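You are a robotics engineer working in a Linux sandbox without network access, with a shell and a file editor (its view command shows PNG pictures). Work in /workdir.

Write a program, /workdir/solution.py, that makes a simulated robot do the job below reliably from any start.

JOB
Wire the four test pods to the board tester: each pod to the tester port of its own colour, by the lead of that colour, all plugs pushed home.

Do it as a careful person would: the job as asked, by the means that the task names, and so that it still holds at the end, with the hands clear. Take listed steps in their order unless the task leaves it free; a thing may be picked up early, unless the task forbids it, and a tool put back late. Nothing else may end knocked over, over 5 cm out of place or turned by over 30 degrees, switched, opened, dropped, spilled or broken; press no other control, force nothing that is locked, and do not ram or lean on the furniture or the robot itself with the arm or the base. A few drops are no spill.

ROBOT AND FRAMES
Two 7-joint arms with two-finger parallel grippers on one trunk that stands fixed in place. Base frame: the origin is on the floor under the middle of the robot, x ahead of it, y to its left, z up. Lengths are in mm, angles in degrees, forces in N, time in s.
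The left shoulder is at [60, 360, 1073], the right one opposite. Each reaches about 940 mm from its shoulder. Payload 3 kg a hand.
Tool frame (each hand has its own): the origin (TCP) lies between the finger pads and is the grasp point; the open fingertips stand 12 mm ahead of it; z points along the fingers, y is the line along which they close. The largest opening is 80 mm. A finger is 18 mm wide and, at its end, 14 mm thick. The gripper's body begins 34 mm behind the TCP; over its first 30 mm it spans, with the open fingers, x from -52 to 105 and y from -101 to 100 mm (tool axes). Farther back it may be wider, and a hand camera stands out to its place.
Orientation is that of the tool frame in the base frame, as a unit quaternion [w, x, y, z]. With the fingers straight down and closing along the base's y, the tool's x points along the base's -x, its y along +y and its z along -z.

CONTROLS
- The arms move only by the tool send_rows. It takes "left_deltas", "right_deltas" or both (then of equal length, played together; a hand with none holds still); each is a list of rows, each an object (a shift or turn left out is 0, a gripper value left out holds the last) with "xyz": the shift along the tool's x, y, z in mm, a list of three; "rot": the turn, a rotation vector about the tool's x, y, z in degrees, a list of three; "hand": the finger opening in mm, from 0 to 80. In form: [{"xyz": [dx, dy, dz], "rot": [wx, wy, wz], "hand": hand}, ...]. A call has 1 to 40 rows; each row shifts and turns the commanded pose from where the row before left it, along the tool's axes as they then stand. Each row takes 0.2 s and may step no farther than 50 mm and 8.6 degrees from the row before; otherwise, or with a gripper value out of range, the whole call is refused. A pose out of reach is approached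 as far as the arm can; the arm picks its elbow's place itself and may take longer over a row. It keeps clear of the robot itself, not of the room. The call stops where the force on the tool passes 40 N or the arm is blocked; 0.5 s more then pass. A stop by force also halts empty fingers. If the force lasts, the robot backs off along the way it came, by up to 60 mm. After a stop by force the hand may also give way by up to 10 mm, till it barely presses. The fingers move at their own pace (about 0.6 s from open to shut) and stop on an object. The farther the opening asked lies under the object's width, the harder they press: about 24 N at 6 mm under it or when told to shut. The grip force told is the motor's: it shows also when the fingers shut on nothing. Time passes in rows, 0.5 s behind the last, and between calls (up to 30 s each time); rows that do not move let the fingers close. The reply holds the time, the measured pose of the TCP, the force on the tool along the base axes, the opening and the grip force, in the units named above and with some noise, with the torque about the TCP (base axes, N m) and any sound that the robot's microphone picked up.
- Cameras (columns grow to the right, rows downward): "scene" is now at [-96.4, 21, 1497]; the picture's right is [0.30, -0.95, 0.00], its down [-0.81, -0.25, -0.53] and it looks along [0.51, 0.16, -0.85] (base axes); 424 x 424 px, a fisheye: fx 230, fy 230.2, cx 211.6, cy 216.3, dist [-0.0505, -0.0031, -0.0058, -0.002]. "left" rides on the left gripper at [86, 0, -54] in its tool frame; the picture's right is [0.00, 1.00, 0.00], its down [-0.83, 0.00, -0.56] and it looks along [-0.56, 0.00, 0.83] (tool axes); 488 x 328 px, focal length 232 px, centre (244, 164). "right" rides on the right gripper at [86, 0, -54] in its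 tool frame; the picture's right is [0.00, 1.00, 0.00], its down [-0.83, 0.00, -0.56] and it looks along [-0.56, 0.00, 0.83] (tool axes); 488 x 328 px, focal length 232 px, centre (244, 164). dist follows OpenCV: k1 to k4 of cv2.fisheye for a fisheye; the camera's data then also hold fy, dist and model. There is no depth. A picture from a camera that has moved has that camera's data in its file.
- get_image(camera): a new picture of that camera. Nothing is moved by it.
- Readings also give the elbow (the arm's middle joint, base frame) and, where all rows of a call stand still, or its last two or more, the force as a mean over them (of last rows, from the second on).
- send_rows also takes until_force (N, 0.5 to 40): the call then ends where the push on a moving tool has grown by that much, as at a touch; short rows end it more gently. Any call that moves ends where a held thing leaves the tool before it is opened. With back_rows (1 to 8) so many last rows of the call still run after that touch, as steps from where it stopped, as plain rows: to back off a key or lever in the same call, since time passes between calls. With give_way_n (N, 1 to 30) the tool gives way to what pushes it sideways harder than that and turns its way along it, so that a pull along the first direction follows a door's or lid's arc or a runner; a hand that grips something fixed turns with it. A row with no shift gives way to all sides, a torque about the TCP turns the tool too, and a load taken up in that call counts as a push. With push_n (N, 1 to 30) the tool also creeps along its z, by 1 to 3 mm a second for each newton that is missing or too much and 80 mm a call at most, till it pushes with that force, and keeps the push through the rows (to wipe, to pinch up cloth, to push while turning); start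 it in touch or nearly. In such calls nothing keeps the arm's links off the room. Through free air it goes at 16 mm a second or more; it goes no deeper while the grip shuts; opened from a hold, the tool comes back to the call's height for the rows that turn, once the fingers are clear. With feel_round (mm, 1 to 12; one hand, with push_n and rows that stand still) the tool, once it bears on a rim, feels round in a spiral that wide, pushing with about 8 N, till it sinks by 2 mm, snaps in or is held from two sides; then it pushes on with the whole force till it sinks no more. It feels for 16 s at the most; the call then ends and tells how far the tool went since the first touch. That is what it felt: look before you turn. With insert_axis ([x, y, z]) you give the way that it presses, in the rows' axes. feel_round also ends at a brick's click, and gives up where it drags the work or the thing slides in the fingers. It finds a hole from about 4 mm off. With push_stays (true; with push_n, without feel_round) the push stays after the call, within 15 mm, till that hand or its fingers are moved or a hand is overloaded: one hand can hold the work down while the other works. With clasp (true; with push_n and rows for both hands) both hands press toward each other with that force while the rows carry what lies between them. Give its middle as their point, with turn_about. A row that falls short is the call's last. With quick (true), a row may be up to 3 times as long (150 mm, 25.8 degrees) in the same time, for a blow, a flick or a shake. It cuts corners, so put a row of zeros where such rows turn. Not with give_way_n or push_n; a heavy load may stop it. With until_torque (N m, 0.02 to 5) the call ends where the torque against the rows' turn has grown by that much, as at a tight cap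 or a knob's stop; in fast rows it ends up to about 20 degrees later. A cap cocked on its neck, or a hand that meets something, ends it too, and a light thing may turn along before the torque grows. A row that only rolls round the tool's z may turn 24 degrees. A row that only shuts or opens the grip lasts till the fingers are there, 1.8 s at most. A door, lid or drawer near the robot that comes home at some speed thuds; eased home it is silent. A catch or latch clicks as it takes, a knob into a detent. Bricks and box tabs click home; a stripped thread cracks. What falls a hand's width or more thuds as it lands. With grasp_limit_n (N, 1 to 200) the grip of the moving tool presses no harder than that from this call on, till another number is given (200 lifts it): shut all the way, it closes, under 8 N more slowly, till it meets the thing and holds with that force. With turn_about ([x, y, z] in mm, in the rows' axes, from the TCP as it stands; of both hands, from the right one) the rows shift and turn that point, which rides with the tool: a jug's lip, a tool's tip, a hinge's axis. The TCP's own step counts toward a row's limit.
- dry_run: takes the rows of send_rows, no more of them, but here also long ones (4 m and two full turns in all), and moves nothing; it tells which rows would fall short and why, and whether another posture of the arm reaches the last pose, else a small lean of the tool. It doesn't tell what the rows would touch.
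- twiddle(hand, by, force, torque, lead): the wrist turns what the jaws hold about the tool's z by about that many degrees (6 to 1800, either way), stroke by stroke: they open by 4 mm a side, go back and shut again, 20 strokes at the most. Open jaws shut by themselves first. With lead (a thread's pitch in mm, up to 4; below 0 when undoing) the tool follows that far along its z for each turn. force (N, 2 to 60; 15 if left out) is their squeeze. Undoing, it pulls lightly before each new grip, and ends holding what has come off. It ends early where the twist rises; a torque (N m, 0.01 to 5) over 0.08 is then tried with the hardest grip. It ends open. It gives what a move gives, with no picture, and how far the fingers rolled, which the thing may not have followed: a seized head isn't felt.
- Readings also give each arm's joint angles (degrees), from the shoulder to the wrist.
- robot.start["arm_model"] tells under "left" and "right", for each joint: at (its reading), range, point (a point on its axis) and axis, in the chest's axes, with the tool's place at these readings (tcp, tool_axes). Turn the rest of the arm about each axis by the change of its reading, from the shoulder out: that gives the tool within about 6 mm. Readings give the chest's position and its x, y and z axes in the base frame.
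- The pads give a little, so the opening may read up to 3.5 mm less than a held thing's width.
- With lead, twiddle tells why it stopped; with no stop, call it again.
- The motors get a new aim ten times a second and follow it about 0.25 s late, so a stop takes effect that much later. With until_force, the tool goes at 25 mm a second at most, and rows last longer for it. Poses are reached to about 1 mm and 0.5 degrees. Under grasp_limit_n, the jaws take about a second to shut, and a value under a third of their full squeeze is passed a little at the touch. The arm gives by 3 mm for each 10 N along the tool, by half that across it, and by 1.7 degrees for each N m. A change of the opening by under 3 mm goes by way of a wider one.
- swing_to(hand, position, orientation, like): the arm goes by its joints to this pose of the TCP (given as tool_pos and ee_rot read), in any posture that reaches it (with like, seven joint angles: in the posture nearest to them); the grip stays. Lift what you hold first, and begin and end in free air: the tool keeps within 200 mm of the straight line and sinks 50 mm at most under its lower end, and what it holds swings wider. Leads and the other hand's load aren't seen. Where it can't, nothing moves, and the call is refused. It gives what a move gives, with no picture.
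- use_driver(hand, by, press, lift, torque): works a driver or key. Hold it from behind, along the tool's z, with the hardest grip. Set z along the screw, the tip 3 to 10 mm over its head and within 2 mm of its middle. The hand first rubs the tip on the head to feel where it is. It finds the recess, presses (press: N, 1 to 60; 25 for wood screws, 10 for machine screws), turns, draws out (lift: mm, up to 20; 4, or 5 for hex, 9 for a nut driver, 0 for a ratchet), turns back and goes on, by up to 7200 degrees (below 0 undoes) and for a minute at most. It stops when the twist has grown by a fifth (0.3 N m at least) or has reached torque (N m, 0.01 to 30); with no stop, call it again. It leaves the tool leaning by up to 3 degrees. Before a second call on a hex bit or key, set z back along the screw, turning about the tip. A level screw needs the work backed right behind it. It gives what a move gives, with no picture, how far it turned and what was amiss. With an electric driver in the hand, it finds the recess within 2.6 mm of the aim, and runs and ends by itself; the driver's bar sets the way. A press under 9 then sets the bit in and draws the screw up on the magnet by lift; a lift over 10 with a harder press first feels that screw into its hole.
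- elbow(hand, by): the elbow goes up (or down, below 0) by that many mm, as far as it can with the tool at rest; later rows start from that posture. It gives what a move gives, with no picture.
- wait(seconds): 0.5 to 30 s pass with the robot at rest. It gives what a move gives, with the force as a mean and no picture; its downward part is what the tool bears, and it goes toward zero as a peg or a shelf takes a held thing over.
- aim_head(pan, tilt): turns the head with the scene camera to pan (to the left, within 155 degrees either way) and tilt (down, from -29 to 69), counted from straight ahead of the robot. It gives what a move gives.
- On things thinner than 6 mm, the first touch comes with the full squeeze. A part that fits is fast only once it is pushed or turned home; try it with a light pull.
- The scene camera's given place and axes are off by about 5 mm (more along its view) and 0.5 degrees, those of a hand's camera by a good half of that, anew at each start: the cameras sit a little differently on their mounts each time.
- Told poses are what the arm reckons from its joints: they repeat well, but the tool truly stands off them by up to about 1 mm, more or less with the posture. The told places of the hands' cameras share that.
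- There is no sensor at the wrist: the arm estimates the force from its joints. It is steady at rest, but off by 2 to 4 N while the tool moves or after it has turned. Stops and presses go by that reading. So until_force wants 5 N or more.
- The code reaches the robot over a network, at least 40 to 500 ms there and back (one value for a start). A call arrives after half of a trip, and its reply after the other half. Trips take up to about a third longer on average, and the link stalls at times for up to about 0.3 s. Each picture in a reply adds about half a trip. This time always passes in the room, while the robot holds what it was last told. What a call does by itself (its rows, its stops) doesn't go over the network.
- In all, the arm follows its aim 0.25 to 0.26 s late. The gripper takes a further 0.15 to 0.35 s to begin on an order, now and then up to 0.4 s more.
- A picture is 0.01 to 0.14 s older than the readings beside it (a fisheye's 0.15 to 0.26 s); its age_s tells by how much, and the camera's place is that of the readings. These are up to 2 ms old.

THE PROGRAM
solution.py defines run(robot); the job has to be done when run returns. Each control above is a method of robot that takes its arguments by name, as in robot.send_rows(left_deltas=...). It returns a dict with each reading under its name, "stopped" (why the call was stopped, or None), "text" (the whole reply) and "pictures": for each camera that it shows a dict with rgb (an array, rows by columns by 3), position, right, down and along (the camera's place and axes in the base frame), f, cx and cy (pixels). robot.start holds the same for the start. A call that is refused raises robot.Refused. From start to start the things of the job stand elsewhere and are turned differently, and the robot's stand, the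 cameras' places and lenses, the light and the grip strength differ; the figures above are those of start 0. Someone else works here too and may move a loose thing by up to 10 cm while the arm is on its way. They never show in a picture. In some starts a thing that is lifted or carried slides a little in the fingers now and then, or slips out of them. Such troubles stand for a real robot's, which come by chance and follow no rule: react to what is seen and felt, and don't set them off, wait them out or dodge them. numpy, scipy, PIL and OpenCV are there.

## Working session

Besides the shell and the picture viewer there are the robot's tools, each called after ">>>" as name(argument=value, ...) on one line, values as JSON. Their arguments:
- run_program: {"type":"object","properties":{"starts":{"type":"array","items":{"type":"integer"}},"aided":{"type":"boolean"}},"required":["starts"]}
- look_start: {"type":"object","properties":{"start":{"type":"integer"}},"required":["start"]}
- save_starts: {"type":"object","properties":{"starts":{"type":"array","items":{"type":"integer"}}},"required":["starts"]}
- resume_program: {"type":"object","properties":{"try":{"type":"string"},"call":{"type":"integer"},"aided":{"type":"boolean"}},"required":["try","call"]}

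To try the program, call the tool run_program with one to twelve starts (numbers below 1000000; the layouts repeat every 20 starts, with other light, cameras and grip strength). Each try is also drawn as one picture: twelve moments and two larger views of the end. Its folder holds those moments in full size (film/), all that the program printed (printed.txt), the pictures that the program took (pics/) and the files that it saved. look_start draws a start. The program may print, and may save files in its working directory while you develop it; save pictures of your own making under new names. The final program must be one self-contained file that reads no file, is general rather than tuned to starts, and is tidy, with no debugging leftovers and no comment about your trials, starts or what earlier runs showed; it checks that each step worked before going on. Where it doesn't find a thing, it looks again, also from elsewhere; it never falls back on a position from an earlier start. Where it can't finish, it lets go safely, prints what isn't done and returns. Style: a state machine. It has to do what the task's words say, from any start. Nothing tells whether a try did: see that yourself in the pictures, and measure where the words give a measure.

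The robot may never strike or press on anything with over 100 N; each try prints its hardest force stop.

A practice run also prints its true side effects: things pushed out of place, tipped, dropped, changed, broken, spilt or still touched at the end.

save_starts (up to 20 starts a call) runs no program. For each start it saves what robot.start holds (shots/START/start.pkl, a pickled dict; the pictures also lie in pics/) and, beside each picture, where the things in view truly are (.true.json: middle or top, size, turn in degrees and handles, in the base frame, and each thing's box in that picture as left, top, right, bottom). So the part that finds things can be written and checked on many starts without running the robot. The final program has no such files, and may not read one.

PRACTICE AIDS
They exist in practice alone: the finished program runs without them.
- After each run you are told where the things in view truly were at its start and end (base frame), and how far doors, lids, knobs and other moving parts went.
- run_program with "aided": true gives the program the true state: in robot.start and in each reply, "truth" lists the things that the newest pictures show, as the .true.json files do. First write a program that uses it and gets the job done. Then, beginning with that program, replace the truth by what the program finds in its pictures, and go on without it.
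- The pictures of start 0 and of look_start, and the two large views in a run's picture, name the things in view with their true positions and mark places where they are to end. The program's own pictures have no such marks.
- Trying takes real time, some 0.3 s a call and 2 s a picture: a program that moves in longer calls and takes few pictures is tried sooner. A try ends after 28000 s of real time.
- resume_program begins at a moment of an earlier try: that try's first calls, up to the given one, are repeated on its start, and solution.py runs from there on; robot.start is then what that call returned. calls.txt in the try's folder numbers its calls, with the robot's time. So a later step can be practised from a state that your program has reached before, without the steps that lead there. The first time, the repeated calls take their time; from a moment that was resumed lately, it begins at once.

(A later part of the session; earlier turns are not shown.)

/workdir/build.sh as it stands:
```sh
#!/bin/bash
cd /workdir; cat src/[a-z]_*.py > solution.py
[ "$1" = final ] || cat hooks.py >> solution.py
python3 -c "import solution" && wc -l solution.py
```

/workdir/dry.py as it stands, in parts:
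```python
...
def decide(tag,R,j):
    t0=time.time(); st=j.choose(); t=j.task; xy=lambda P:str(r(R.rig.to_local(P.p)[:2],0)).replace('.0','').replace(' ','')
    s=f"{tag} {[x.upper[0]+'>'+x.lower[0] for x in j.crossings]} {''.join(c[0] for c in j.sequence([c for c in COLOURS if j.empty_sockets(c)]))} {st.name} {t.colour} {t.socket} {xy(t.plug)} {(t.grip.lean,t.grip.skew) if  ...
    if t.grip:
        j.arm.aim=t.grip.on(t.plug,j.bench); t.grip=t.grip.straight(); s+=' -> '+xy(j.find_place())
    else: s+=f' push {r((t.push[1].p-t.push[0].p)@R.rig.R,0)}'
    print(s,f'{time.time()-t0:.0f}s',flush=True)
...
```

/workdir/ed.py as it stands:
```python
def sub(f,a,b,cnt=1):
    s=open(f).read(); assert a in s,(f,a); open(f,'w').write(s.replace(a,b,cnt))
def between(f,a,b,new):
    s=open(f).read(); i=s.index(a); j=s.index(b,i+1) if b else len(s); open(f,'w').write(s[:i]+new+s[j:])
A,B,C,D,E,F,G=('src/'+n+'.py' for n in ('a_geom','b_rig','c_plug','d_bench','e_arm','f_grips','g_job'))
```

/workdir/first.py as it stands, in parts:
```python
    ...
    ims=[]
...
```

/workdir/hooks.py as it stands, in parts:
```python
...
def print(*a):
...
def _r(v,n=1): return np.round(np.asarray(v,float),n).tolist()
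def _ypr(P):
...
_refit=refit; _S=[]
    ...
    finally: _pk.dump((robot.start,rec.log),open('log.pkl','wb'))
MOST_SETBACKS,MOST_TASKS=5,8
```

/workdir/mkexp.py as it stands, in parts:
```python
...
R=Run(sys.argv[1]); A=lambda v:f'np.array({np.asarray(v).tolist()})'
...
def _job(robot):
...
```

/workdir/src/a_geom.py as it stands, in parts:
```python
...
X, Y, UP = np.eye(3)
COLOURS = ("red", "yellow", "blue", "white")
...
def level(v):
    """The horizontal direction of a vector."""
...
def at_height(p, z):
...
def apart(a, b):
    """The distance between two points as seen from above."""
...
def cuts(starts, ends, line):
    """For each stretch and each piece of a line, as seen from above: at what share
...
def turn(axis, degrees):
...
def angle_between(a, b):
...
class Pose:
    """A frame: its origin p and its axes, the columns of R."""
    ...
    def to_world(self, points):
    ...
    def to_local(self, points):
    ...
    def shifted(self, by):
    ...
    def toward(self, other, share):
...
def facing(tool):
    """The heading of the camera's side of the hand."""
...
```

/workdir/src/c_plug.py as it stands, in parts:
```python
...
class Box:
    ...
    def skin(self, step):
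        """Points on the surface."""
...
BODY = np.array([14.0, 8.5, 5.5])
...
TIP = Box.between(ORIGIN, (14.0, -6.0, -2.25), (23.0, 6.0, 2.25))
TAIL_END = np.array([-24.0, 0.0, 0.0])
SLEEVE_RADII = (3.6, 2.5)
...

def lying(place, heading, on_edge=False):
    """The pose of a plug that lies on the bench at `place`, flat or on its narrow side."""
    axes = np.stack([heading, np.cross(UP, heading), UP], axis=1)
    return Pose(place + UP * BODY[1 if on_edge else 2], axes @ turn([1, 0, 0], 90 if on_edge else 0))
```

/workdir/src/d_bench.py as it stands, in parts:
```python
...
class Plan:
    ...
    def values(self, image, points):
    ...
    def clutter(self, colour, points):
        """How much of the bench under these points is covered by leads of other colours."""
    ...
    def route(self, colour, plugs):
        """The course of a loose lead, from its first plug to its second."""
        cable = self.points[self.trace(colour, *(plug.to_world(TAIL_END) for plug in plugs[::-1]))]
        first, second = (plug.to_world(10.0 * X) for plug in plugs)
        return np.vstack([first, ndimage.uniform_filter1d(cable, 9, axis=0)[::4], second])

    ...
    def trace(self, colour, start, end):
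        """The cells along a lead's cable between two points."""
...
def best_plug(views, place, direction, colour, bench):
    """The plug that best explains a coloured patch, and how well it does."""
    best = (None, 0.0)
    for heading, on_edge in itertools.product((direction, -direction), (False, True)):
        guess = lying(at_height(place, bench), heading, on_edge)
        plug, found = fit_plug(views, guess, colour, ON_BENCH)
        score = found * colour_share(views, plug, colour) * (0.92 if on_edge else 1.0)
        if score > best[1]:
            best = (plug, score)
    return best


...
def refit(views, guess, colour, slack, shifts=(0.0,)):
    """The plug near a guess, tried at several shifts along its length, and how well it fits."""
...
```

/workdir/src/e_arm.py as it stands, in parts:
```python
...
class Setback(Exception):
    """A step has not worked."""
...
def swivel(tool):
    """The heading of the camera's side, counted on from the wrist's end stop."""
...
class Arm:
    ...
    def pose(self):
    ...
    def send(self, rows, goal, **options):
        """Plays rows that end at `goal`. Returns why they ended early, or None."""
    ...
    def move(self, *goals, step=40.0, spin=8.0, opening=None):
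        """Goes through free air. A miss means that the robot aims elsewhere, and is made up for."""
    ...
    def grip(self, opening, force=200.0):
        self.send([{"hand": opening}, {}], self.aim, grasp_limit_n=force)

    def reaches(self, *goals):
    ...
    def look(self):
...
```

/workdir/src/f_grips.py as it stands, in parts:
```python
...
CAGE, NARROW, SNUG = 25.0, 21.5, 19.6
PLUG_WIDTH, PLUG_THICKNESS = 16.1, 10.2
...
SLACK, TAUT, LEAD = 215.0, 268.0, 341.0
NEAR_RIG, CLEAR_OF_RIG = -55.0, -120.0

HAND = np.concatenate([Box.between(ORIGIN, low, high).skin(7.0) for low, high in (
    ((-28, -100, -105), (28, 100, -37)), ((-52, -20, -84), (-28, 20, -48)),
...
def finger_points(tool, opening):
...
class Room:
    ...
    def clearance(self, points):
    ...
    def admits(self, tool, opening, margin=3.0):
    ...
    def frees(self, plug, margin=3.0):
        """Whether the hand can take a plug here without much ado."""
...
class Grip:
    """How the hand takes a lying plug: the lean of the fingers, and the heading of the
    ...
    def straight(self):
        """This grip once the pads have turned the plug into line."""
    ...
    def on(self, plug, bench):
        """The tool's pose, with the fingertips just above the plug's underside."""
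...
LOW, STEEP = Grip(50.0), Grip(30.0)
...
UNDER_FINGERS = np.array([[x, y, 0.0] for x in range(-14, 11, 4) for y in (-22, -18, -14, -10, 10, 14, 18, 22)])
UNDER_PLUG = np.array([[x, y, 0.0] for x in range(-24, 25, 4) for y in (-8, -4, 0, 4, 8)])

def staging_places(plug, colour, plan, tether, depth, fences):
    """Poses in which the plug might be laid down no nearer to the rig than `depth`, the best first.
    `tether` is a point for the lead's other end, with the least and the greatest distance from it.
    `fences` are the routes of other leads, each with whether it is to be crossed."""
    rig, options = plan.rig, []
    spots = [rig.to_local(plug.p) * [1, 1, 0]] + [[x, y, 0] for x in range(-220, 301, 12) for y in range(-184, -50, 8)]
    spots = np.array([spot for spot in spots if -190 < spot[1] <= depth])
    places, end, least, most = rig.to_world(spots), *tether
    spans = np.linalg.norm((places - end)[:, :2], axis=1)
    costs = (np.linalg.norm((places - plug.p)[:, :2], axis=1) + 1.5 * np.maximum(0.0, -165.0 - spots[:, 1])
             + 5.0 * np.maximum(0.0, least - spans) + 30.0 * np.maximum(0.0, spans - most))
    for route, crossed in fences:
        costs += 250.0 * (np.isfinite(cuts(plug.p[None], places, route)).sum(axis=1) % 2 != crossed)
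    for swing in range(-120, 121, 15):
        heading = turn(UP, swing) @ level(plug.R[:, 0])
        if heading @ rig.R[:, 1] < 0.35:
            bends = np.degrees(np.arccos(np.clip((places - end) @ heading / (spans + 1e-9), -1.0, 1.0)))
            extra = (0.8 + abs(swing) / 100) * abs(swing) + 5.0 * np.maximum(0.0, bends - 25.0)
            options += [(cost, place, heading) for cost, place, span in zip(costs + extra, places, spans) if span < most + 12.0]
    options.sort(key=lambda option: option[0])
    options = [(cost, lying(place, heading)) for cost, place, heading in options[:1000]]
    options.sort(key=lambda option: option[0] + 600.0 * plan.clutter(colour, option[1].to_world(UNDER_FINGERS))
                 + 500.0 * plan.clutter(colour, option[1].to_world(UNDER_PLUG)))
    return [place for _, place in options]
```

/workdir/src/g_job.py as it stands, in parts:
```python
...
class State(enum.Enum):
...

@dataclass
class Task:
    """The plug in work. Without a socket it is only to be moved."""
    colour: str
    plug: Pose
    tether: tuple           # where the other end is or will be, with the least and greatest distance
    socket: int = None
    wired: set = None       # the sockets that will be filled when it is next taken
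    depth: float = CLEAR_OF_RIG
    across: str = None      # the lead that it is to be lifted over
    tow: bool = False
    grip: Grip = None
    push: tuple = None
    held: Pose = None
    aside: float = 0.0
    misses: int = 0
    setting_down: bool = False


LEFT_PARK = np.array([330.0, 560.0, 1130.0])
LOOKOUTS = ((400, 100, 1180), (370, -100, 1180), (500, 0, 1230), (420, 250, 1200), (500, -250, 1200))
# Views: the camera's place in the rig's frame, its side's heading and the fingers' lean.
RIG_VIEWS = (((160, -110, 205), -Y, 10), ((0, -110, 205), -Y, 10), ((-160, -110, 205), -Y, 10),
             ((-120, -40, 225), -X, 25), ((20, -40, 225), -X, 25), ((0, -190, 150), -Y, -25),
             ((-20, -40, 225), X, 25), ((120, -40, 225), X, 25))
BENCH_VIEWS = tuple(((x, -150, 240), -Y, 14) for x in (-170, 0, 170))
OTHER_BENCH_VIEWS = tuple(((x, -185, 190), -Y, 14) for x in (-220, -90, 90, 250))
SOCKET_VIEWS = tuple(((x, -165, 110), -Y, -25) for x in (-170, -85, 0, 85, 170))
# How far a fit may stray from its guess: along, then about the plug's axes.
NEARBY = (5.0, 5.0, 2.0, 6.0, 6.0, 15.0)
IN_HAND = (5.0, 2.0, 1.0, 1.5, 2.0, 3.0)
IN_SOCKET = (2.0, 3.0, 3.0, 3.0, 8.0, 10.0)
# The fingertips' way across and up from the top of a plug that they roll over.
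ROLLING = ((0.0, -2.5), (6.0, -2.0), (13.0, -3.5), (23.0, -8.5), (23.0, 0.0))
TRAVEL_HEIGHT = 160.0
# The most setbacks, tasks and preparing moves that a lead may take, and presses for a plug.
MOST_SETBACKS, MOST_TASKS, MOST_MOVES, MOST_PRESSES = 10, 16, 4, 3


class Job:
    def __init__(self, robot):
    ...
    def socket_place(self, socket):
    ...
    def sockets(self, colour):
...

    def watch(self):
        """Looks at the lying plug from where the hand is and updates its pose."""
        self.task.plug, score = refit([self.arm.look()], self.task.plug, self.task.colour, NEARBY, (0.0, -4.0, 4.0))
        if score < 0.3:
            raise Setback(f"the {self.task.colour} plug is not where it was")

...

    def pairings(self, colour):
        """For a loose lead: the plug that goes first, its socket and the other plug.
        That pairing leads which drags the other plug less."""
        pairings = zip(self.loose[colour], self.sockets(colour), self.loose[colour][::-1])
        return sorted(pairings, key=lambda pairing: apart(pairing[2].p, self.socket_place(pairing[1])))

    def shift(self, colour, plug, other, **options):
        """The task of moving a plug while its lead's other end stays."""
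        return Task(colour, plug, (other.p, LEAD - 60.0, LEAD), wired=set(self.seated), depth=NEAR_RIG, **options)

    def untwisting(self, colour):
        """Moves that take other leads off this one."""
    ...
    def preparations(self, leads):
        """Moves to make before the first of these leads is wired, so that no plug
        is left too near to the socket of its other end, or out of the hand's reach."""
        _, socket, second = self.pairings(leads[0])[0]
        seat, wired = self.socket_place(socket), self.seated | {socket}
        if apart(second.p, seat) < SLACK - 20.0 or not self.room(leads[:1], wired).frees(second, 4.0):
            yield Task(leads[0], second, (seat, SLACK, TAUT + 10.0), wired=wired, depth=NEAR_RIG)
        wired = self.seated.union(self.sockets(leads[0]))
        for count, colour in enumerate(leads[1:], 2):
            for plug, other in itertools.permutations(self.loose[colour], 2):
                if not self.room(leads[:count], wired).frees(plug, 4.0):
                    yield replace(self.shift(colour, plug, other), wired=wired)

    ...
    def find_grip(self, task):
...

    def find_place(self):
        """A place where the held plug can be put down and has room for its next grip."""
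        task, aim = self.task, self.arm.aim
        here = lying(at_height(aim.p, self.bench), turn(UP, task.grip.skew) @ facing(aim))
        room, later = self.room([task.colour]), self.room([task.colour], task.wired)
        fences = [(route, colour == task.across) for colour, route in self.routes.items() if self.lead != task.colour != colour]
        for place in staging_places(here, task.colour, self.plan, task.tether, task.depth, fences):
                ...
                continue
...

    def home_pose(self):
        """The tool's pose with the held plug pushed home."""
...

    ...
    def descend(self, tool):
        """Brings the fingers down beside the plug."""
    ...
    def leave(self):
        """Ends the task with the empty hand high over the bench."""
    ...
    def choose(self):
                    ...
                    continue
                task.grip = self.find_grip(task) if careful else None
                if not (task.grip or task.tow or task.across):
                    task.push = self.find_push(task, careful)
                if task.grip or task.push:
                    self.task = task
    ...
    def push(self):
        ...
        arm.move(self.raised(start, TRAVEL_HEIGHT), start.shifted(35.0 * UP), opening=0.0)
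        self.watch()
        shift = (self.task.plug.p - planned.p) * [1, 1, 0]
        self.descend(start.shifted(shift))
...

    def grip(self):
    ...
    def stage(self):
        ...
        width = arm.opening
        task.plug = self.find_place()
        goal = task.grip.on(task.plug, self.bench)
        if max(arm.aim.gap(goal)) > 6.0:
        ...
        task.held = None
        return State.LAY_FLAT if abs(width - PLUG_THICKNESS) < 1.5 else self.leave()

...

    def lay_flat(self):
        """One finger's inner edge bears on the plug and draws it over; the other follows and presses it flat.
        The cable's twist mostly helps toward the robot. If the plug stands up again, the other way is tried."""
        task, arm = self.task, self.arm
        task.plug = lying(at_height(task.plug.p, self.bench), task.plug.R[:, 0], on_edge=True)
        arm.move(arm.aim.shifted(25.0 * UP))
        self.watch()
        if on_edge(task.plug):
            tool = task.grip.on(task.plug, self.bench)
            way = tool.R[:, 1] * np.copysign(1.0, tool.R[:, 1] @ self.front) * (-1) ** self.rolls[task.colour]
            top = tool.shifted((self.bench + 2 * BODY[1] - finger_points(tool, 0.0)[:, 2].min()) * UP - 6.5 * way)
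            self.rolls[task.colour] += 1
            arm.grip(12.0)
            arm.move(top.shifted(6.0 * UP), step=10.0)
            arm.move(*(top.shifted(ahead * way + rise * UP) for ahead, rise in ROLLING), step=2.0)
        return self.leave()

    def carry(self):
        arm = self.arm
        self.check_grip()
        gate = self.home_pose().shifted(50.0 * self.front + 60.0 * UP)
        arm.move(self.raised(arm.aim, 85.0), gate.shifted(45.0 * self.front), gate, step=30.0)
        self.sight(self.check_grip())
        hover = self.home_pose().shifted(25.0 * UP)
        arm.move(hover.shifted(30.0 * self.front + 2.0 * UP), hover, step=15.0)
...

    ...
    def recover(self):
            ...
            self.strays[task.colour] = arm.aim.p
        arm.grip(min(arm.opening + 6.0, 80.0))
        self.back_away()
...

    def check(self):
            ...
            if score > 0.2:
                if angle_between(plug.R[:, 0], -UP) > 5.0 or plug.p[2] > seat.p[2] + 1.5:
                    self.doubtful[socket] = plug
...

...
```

>>> resume_program(try="042_start107", call=173, aided=true)

```text
start 107: the program ran to its end; ended at 352 s after 41 calls; force stops 0; side effects: test lead red a is still touched; picture: runs/043_start107/film.png
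truly, at the start (base frame, mm): white lead middle [484.0, -97.0, 763.0]; white plug middle [359.0, 18.0, 765.0], turned -133.0 degrees; white plug middle [610.0, -212.0, 765.0], turned -133.0 degrees; red lead middle [587.0, -90.0, 763.0]; red plug middle [499.0, 55.0, 768.0], turned -158.0 degrees; red plug middle [702.0, -215.0, 765.0], turned -135.0 degrees; yellow lead middle [481.0, 0.0, 763.0]; yellow plug middle [347.0, 106.0, 765.0], turned -128.0 degrees; yellow plug middle [614.0, -105.0, 766.0], turned -130.0 degrees; blue lead middle [512.0, 26.0, 763.0]; blue plug middle [378.0, 131.0, 765.0], turned -128.0 degrees; blue plug middle [645.0, -80.0, 765.0], turned -128.0 degrees; hand brush middle [686.0, 234.0, 799.0], turned 143.0 degrees; scorched mouse shell middle [905.0, -85.0, 774.0], turned 107.0 degrees
truly, at the end (base frame, mm): white lead middle [481.0, -90.0, 763.0]; white plug middle [345.0, 10.0, 765.0], turned -119.0 degrees; red lead middle [526.0, 64.0, 796.0]; red plug middle [374.0, 73.0, 769.0], turned 123.0 degrees; red plug middle [582.0, 75.0, 803.0], turned 135.0 degrees; yellow lead middle [569.0, 74.0, 814.0]; yellow plug middle [627.0, 29.0, 803.0], turned 135.0 degrees; blue lead middle [511.0, 26.0, 763.0]; blue plug middle [377.0, 132.0, 765.0], turned -130.0 degrees; blue plug middle [645.0, -80.0, 765.0], turned -128.0 degrees; hand brush middle [686.0, 234.0, 799.0], turned 143.0 degrees
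put 120 -170 [118.8, -166.3, 9.0] 92 [120.2, -166.5, 9.1] [25.0, 0.0, 91.0] [0.15, 0.17, 0.12, 0.72]
w 10.2
put 60 -180 [62.2, -174.8, 11.0] 98 [63.0, -174.8, 13.0] [7.0, 1.0, 87.0] [0.15, 0.11, 0.13, 0.58]
w 10.2
put -16 -180 [-14.1, -177.7, 12.0] 89 [-13.5, -176.6, 11.8] [-10.0, -1.0, 0.0] [0.16, 0.14, 0.12, 0.13]
w 10.2
put -100 -175 [-96.1, -176.3, 11.0] 95 [-94.8, -175.2, 6.9] [-35.0, 0.0, 58.0] [0.43, 0.67, 0.3, 0.23]
w 10.5
put -170 -150 [-163.3, -141.7, 8.0] 90 [-161.5, -141.0, 4.9] [-67.0, -2.0, 92.0] [0.2, 0.16, 0.14, 0.55]
w 10.2
```

```bash
cd /workdir && cat > e7.py <<'E'
def exp(robot):
    j=_job(robot); j.seated={1,5,3}; arm=j.arm; c='red'
    def tr(tag,P):
        v=arm.look(); t=min((t for t in robot.truth if t['name']==c+' plug'),key=lambda t:t['centre'][2])
        fits=[]
        for roll in (0,30,-30,60,-60,90):
            g=lying(at_height(t['centre'],j.bench),P.R[:,0]); g=Pose(np.array(t['centre']),g.R@turn(X,roll)); fits.append(_refit([v],g,c,(3,3,1,12,5,10)))
        P,s=max(fits,key=lambda f:f[1])
        print(tag,_r(j.rig.to_local(arm.pose.p)),_r(arm.reply['right_contact_force'],0),_r(j.rig.to_local(t['centre'])),t['tilt'],_ypr(P),round(s,2)); return P
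    g=Grip(30); arm.grip(25.); arm.move(arm.aim.shifted(25*UP))
    P=tr('start',lying(arm.aim.p,facing(arm.aim)))
    tool=g.on(P,j.bench); way=tool.R[:,1]*np.copysign(1.0,tool.R[:,1]@j.front)
    top=tool.shifted(-6.5*way+(j.bench+17-finger_points(tool,0.0)[:,2].min())*UP)
    arm.grip(12.0); arm.move(top.shifted(6*UP))
    for a,z in ((0,-2.5),(6,-2),(13,-3.5),(18,-6),(23,-8.5),(23,-5),(23,0),(23,25)):
        arm.move(top.shifted(a*way+z*UP),step=2.0); P=tr(f'at {a} {z}',P)
    robot.wait(seconds=5); tr('later',P)
E
python3 mkexp.py 042_start107 e7.py
```

```text
(no output)
```

>>> resume_program(try="042_start107", call=176, aided=true)

```text
start 107: the program ran to its end; ended at 325 s after 24 calls; force stops 0; side effects: none; picture: runs/044_start107/film.png
truly, at the start (base frame, mm): white lead middle [484.0, -97.0, 763.0]; white plug middle [359.0, 18.0, 765.0], turned -133.0 degrees; white plug middle [610.0, -212.0, 765.0], turned -133.0 degrees; red lead middle [587.0, -90.0, 763.0]; red plug middle [499.0, 55.0, 768.0], turned -158.0 degrees; red plug middle [702.0, -215.0, 765.0], turned -135.0 degrees; yellow lead middle [481.0, 0.0, 763.0]; yellow plug middle [347.0, 106.0, 765.0], turned -128.0 degrees; yellow plug middle [614.0, -105.0, 766.0], turned -130.0 degrees; blue lead middle [512.0, 26.0, 763.0]; blue plug middle [378.0, 131.0, 765.0], turned -128.0 degrees; blue plug middle [645.0, -80.0, 765.0], turned -128.0 degrees; hand brush middle [686.0, 234.0, 799.0], turned 143.0 degrees; scorched mouse shell middle [905.0, -85.0, 774.0], turned 107.0 degrees
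truly, at the end (base frame, mm): white lead middle [484.0, -97.0, 763.0]; white plug middle [359.0, 18.0, 765.0], turned -133.0 degrees; white plug middle [610.0, -212.0, 765.0], turned -133.0 degrees; red lead middle [612.0, -7.0, 807.0]; red plug middle [626.0, -161.0, 766.0], turned 4.0 degrees; red plug middle [582.0, 75.0, 803.0], turned 135.0 degrees; yellow lead middle [569.0, 74.0, 814.0]; yellow plug middle [495.0, 150.0, 797.0], turned -45.0 degrees; yellow plug middle [627.0, 29.0, 803.0], turned 135.0 degrees; blue lead middle [511.0, 26.0, 763.0]; blue plug middle [377.0, 132.0, 765.0], turned -130.0 degrees; blue plug middle [645.0, -80.0, 765.0], turned -128.0 degrees; scorched mouse shell middle [905.0, -85.0, 774.0], turned 107.0 degrees; hand brush middle [686.0, 234.0, 799.0], turned 143.0 degrees
start [186.3, -119.4, 43.6] [0.0, 0.0, -3.0] [188.8, -117.5, 9.0] 90 [50.0, 0.0, 90.0] 0.72
at 0 -2.5 [191.9, -110.8, 31.6] [0.0, -1.0, 3.0] [188.8, -117.5, 8.0] 90 [50.0, 2.0, 91.0] 0.7
at 6 -2 [188.4, -115.2, 32.4] [1.0, 1.0, 5.0] [186.7, -119.6, 10.0] 90 [50.0, 0.0, 106.0] 0.73
at 13 -3.5 [182.6, -121.1, 29.8] [-1.0, -1.0, 4.0] [184.5, -121.7, 10.0] 90 [49.0, -1.0, -58.0] 0.56
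at 18 -6 [179.9, -124.8, 27.1] [1.0, -0.0, 3.0] [183.1, -124.5, 9.0] 90 [50.0, -3.0, -52.0] 0.57
at 23 -8.5 [176.7, -128.4, 25.6] [-2.0, -0.0, 4.0] [180.3, -127.4, 6.0] 90 [50.0, -2.0, 33.0] 0.57
at 23 -5 [177.5, -129.2, 27.1] [-1.0, 0.0, -3.0] [180.3, -127.4, 6.0] 87 [50.0, -3.0, 2.0] 0.67
at 23 0 [177.5, -129.0, 31.5] [1.0, -0.0, -3.0] [180.3, -127.4, 6.0] 87 [50.0, -3.0, 1.0] 0.66
at 23 25 [177.9, -129.1, 56.8] [0.0, -1.0, -4.0] [180.3, -127.4, 6.0] 87 [49.0, -3.0, -2.0] 0.8
later [177.9, -129.1, 56.8] [0.0, -1.0, -4.0] [180.3, -127.4, 6.0] 87 [49.0, -3.0, -0.0] 0.75
```

```bash
cd /workdir && cat > t2.py <<'E'
import glob,re,numpy as np,collections
T=collections.defaultdict(list)
for f in sorted(glob.glob('runs/03[5-9]_*/trace.txt')+glob.glob('runs/042_*/trace.txt')):
    for blk in re.split(r'CHECK>',open(f).read()):
        rows=re.findall(r'seat (\w+) (\S+) score (\S+) up (\S+) off \[(.*?)\] tilt \[(.*?), (.*?)\] \[\((\d+), (\S+?)\)',blk)
        if not rows: continue
        med=np.median([float(r[3]) for r in rows])
        for r in rows:
            z=float(r[8])-(802 if abs(float(r[1]))<100 else 796)
            T[z].append((float(r[3]),float(r[3])-med,np.hypot(float(r[5]),float(r[6])),int(r[7]),float(r[2])))
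for z in sorted(T):
    a=np.array(T[z]); print(z,len(a),*(f'{n} {np.round(np.percentile(a[:,k],[0,10,50,90,100]),1)}' for k,n in enumerate(('up','rel','tilt','true'))))
a=np.vstack(list(T.values())); print(np.percentile(a[:,4],[0,1,5,50]))
E
python3 t2.py; cut -c1-150 runs/042_start116/trace.txt | grep -E "held|insert|INSERT|RECOVER|carry|push_n|CHOOSE>" | grep -B6 -A8 "insert:" | head -40
```

```text
0.0 20 up [-1.2 -0.9 -0.6 -0.3 -0.2] rel [-0.4 -0.3 -0.1  0.2  0.4] tilt [0.3 0.6 1.3 2.8 3.8] true [0. 0. 0. 0. 0.]
1.0 163 up [-1.1 -0.8 -0.5 -0.2  0.1] rel [-0.4 -0.2  0.   0.2  0.7] tilt [0.1 0.7 1.8 3.1 6.5] true [0. 0. 1. 3. 7.]
2.0 12 up [0.  0.  0.6 1.1 1.1] rel [0.4 0.4 1.  1.5 1.6] tilt [2.  4.9 7.9 8.7 9.6] true [ 3.   4.3  8.   9.  10. ]
[0.23   0.2594 0.374  0.49  ]
CARRY>INSERT #230 p63 t357 
   held p64 [0.52] tcp in plug [-10.6, 1.0, 10.9] lean 49.5 w 16.0 err[1.4, 0.1, 4.9] tilt 19
   #234 ['push_n', 'feel_round', 'insert_axis'] at [-15.2, -1.4, 44.2] off  F [1.0, -3.0, 1.0] w 16.0  stopped in row 2 (right hand): sank
INSERT>INSERT #235 p64 t370 
   held p65 [0.38] tcp in plug [-3.4, 1.2, 11.2] lean 49.4 w 16.0 err[1.7, 0.2, 4.1] tilt 16
   #239 ['push_n', 'feel_round', 'insert_axis'] at [-15.5, -2.9, 43.2] off  F [1.0, -3.0, -1.0] w 16.0  stopped in row 2 (right hand): sank
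insert: the red plug has not snapped in
INSERT>RECOVER #240 p65 t379 
RECOVER>STAGE #243 p65 t384 
CHOOSE>GRIP #255 p68 t401 red 3 [90.8, -168.6, 5.5] [29.0, -1.0, -4.0] (30.0, 0.0) 
   held p70 [0.63] tcp in plug [-6.3, 0.8, 10.5] lean 49.9 w 16.5 err[0.3, 0.0, 0.6] tilt 90
   held p71 [0.6] tcp in plug [-6.4, 0.9, 10.3] lean 49.6 w 16.5 err[-0.4, -0.0, 0.9] tilt 5
CARRY>INSERT #270 p71 t426 
   held p72 [0.61] tcp in plug [-6.4, 0.8, 10.0] lean 49.2 w 16.5 err[-0.8, -0.3, 0.5] tilt 4
   #274 ['push_n', 'feel_round', 'insert_axis'] at [-15.2, -1.7, 47.5] off  F [-1.0, -0.0, 0.0] w 16.5 snap stopped in row 2 (right hand): sank
```

```bash
cd /workdir && python3 dry.py $(seq 0 19) > dry_before.txt 2>&1; cat > p1.py <<'E'
from ed import *
sub(E,'''        self.send([{"hand": opening}, {}]''','''        self.send([{"hand": min(opening, 80.0)}, {}]''')
sub(G,"arm.grip(min(arm.opening + 6.0, 80.0))","arm.grip(arm.opening + 6.0)")
between(C,'def lying(',None,'''def lying(place, heading, roll=0.0):
    """The pose of a plug that lies on the bench at `place`, rolled by so much from flat."""
    axes = np.stack([heading, np.cross(UP, heading), UP], axis=1) @ turn(X, roll)
    return Pose(place + UP * (abs(axes[2]) @ BODY), axes)
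''')
sub(D,'''    for heading, on_edge in itertools.product((direction, -direction), (False, True)):
        guess = lying(at_height(place, bench), heading, on_edge)''','''    for heading, roll in itertools.product((direction, -direction), (0.0, 90.0)):
        guess = lying(at_height(place, bench), heading, roll)''')
sub(D,"(0.92 if on_edge else 1.0)","(0.92 if roll else 1.0)")
sub(G,'''    def watch(self):
        """Looks at the lying plug from where the hand is and updates its pose."""
        self.task.plug, score = refit([self.arm.look()], self.task.plug, self.task.colour, NEARBY, (0.0, -4.0, 4.0))
''','''    def watch(self, *guesses):
        """Looks at the lying plug from where the hand is and updates its pose."""
        view = self.arm.look()
        fits = [refit([view], guess, self.task.colour, NEARBY, (0.0, -4.0, 4.0)) for guess in guesses]
        self.task.plug, score = max(fits, key=lambda fit: fit[1])
''')
sub(G,'''        self.watch()
        shift =''','''        self.watch(planned)
        shift =''')
sub(G,'''        self.watch()
        self.descend(task.grip''','''        self.watch(task.plug)
        self.descend(task.grip''')
sub(G,"return State.LAY_FLAT if abs(width - PLUG_THICKNESS) < 1.5 else self.leave()","return self.leave() if abs(width - PLUG_WIDTH) < 1.5 else State.LAY_FLAT")
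between(G,'    def lay_flat(self):','    def carry(self):','''    def lay_flat(self):
        """One finger's inner edge bears on the plug and draws it over; the other follows and presses it flat.
        A plug on its corner goes the short way. For one on its narrow side, the cable's twist
        mostly helps toward the robot; if it stands up again, the other way is tried."""
        task, arm = self.task, self.arm
        arm.move(arm.aim.shifted(25.0 * UP))
        self.watch(*(lying(at_height(task.plug.p, self.bench), task.plug.R[:, 0], roll) for roll in (0, 45, -45, 90)))
        across = task.plug.R[:, 1]
        if abs(across[2]) < 0.3:
            return self.leave()
        side = across * across[2]
        if abs(across[2]) > 0.95:
            side = self.front * (-1) ** self.rolls[task.colour]
            self.rolls[task.colour] += 1
        tool = task.grip.on(task.plug, self.bench)
        way = tool.R[:, 1] * np.copysign(1.0, tool.R[:, 1] @ side)
        top = tool.shifted((self.bench + 2 * BODY[1] - finger_points(tool, 0.0)[:, 2].min()) * UP - 6.5 * way)
        arm.grip(12.0)
        arm.move(top.shifted(6.0 * UP), step=10.0)
        for ahead, rise in ROLLING:
            arm.move(top.shifted(ahead * way + rise * UP), step=2.0)
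        return self.leave()

''')
sub(G,"(23.0, -8.5), (23.0, 0.0))","(23.0, -8.5), (27.0, -8.5), (27.0, 0.0))")
between(G,'    def pairings(self, colour):','    def shift(','''    def pairings(self, colour):
        """For a loose lead: the plug that goes first, its socket and the other plug. That pairing
        leads which leaves the other plug on the side of its own socket, and drags it less."""
        def rank(pairing):
            first, socket, second = pairing
            along = self.rig.R[:, 0] @ (second.p - self.socket_place(socket))
            return along * (self.rig.R[:, 0] @ (second.p - first.p)) < 0, apart(second.p, self.socket_place(socket))

        return sorted(zip(self.loose[colour], self.sockets(colour), self.loose[colour][::-1]), key=rank)

''')
sub(G,'''        if apart(second.p, seat) < SLACK - 20.0 or not self.room(leads[:1], wired).frees(second, 4.0):''','''        sprung = second.shifted(-SPRING * self.front)
        if apart(second.p, seat) < SLACK - 20.0 or not self.room(leads[:1], wired).frees(sprung, 3.0):''')
between(G,'    def find_place(self):','    def home_pose(','''    def find_place(self, task, tool):
        """A place where the plug, held by the tool, can be put down and has room for its next grip."""
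        grip = task.grip.straight()
        here = lying(at_height(tool.p, self.bench), turn(UP, grip.skew) @ facing(tool))
        room, later = self.room([task.colour]), self.room([task.colour], task.wired)
        fences = [Fence(route, colour == task.across, colour == self.lead) for colour, route in self.routes.items()
                  if self.lead != task.colour != colour and not task.setting_down]
        for place in staging_places(here, task.colour, self.plan, task.tether, task.depth, fences):
            goal, sprung = grip.on(place, self.bench), place.shifted(-SPRING * self.front)
            if abs(swivel(goal) - swivel(tool)) > 130.0 or room.clearance(Box(place, BODY).skin(6.0)) < 8.0:
                continue
            then = [STEEP.on(p, self.bench) for p in (place, sprung)] if task.socket is None else [LOW.on(place, self.bench)]
            path = [] if task.setting_down else [tool.toward(goal, share).shifted(22.0 * UP) for share in (0.2, 0.4, 0.7)]
            if (all(later.admits(pose, CAGE, 4.0) for pose in then) and room.admits(goal, CAGE)
                    and all(room.admits(pose, PLUG_WIDTH, 0.0) for pose in path)
                    and self.arm.reaches(goal.shifted(22.0 * UP), goal, then[0])):
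                return place
        return None

''')
sub(G,'''        task.plug = self.find_place()
''','''        task.plug = self.find_place(task, arm.aim)
        if task.plug is None:
            raise Setback(f"there is no free place for the {task.colour} plug")
''')
sub(G,'''                task.grip = self.find_grip(task) if careful else None
''','''                task.grip = self.find_grip(task) if careful else None
                if task.grip and task.colour != colour and not self.find_place(task, task.grip.on(task.plug, self.bench)):
                    task.grip = None
''')
sub(F,"NEAR_RIG, CLEAR_OF_RIG = -55.0, -120.0","NEAR_RIG, CLEAR_OF_RIG = -55.0, -120.0\n# How far its cable may draw a loose plug toward the rig.\nSPRING = 12.0")
between(F,'def staging_places(',None,'''@dataclass
class Fence:
    """The route of another lead, whether a moved plug is to cross it, and whether that is a must."""
    route: np.ndarray
    crossed: bool
    strict: bool

    def costs(self, start, places, heading):
        """What it costs to take a plug from `start` to each of the places."""
        crossings = np.isfinite(cuts(start.to_world([TIP_END]), places + TIP_END[0] * heading, self.route)).sum(axis=1)
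        wrong = crossings % 2 != self.crossed
        if not self.strict:
            return 250.0 * wrong
        gaps = [cKDTree(self.route[:, :2]).query((places + ahead * heading)[:, :2])[0] for ahead in (0.0, TIP_END[0])]
        return np.where(wrong | (np.min(gaps, axis=0) < 14.0), np.inf, 0.0)


def staging_places(plug, colour, plan, tether, depth, fences):
    """Poses in which the plug might be laid down no nearer to the rig than `depth`, the best first.
    `tether` is a point for the lead's other end, with the least and the greatest distance from it."""
    rig, options = plan.rig, []
    spots = [rig.to_local(plug.p) * [1, 1, 0]] + [[x, y, 0] for x in range(-220, 301, 12) for y in range(-184, -50, 8)]
    spots = np.array([spot for spot in spots if -190 < spot[1] <= depth])
    places, end, least, most = rig.to_world(spots), *tether
    spans = np.linalg.norm((places - end)[:, :2], axis=1)
    costs = (np.linalg.norm((places - plug.p)[:, :2], axis=1) + 1.5 * np.maximum(0.0, -165.0 - spots[:, 1])
             + 5.0 * np.maximum(0.0, least - spans) + 30.0 * np.maximum(0.0, spans - most))
    costs[spans > most + 12.0] = np.inf
    for swing in range(-120, 121, 15):
        heading = turn(UP, swing) @ level(plug.R[:, 0])
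        if heading @ rig.R[:, 1] < 0.35:
            bends = np.degrees(np.arccos(np.clip((places - end) @ heading / (spans + 1e-9), -1.0, 1.0)))
            totals = (costs + (0.8 + abs(swing) / 100) * abs(swing) + 5.0 * np.maximum(0.0, bends - 25.0)
                      + sum(fence.costs(plug, places, heading) for fence in fences))
            options += [(total, place, heading) for total, place in zip(totals, places) if total < np.inf]
    options.sort(key=lambda option: option[0])
    options = [(cost, lying(place, heading)) for cost, place, heading in options[:1000]]
    options.sort(key=lambda option: option[0] + 600.0 * plan.clutter(colour, option[1].to_world(UNDER_FINGERS))
                 + 500.0 * plan.clutter(colour, option[1].to_world(UNDER_PLUG)))
    return [place for _, place in options]
''')
sub(C,"TAIL_END = np.array([-24.0, 0.0, 0.0])","TIP_END, TAIL_END = np.array([23.0, 0.0, 0.0]), np.array([-24.0, 0.0, 0.0])")
sub(D,"first, second = (plug.to_world(10.0 * X) for plug in plugs)\n        return np.vstack([first, ndimage.uniform_filter1d(cable, 9, axis=0)[::4], second])",
 "first, second = (plug.to_world([TIP_END, 8.0 * X, -8.0 * X]) for plug in plugs)\n        return np.vstack([first, ndimage.uniform_filter1d(cable, 9, axis=0)[::4], second[::-1]])")
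sub(G,'''                if angle_between(plug.R[:, 0], -UP) > 5.0 or plug.p[2] > seat.p[2] + 1.5:''','''                tilt, rise = PASSABLE if self.presses[socket] else STRAIGHT
                if angle_between(plug.R[:, 0], -UP) > tilt or plug.p[2] > seat.p[2] + rise:''')
sub(G,"TRAVEL_HEIGHT = 160.0","# How far a seated plug may lean and stand proud, before and after it has been pressed.\nSTRAIGHT, PASSABLE = (3.8, 0.0), (5.0, 0.6)\nTRAVEL_HEIGHT = 160.0")
sub('dry.py',"j.arm.aim=t.grip.on(t.plug,j.bench); t.grip=t.grip.straight(); s+=' -> '+xy(j.find_place())","P=j.find_place(t,t.grip.on(t.plug,j.bench)); s+=' -> '+(xy(P) if P else 'NONE')")
E
python3 p1.py && ./build.sh && python3 dry.py $(seq 0 19) > dry_after.txt 2>&1; diff <(sed 's/ [0-9]*s$//' dry_before.txt) <(sed 's/ [0-9]*s$//' dry_after.txt); awk '{printf "%s ", $NF}' dry_after.txt
```

```text
1613 solution.py
2c2
< 1 [] byrw GRIP blue None [112,-57] (30, 0) prep   -> [188,-112]
---
> 1 ['w>r'] byrw GRIP blue None [112,-57] (30, 0) prep   -> [188,-112]
8c8
< 7 ['r>b', 'y>r'] ybrw GRIP red None [-62,-63] (30, 0) prep   -> [-28,-112]
---
> 7 ['r>b', 'y>r'] ybrw GRIP yellow None [134,-96] (30, 0) prep   -> [104,-144]
16,18c16,18
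< 15 ['r>w'] bywr GRIP blue 6 [220,-43] (15, 0)    -> [188,-176]
< 16 ['r>w'] bywr GRIP blue None [160,-55] (30, -30) prep   -> [128,-120]
< 17 [] byrw GRIP blue 2 [-192,-47] (30.0, 0.0)    -> [-184,-128]
---
> 15 ['r>w'] bywr GRIP blue None [-122,-45] (15, 0) prep   -> [-112,-112]
> 16 ['r>w'] bywr GRIP blue 2 [-182,-54] (30, -30)    -> [-148,-168]
> 17 [] byrw GRIP blue None [149,-50] (30, 0) prep   -> [140,-64]
20c20
< 19 [] byrw GRIP blue 2 [-179,-48] (30.0, 0.0)    -> [-160,-128]
---
> 19 [] byrw GRIP blue None [163,-48] (30, 0) prep   -> [152,-64]
3s 2s 3s 4s 3s 3s 3s 4s 4s 3s 3s 2s 3s 2s 2s 2s 3s 3s 3s 3s 
```

```bash
cd /workdir && cat > p2.py <<'E'
from ed import *
sub(G,'''        sprung = second.shifted(-SPRING * self.front)
        if apart(second.p, seat) < SLACK - 20.0 or not self.room(leads[:1], wired).frees(sprung, 3.0):''','''        if (apart(second.p, seat) < SLACK - 20.0 or not self.room(leads[:1], wired).frees(second, 4.0)
                or not self.room(COLOURS, wired).frees(second.shifted(-SPRING * self.front))):''')
E
python3 p2.py && ./build.sh && python3 dry.py 7 15 16 17 19 && sed -i 's/^MOST_SETBACKS,MOST_TASKS=5,8/MOST_SETBACKS,MOST_TASKS=6,10/' hooks.py && ./build.sh
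```

```text
1613 solution.py
7 ['r>b', 'y>r'] ybrw GRIP red None [-62,-63] (30, 0) prep   -> [68,-64] 6s
15 ['r>w'] bywr GRIP blue None [-122,-45] (15, 0) prep   -> [-112,-112] 2s
16 ['r>w'] bywr GRIP blue None [160,-55] (30, -30) prep   -> [128,-120] 3s
17 [] byrw GRIP blue None [149,-50] (30, 0) prep   -> [140,-64] 3s
19 [] byrw GRIP blue None [163,-48] (30, 0) prep   -> [152,-64] 3s
1613 solution.py
```

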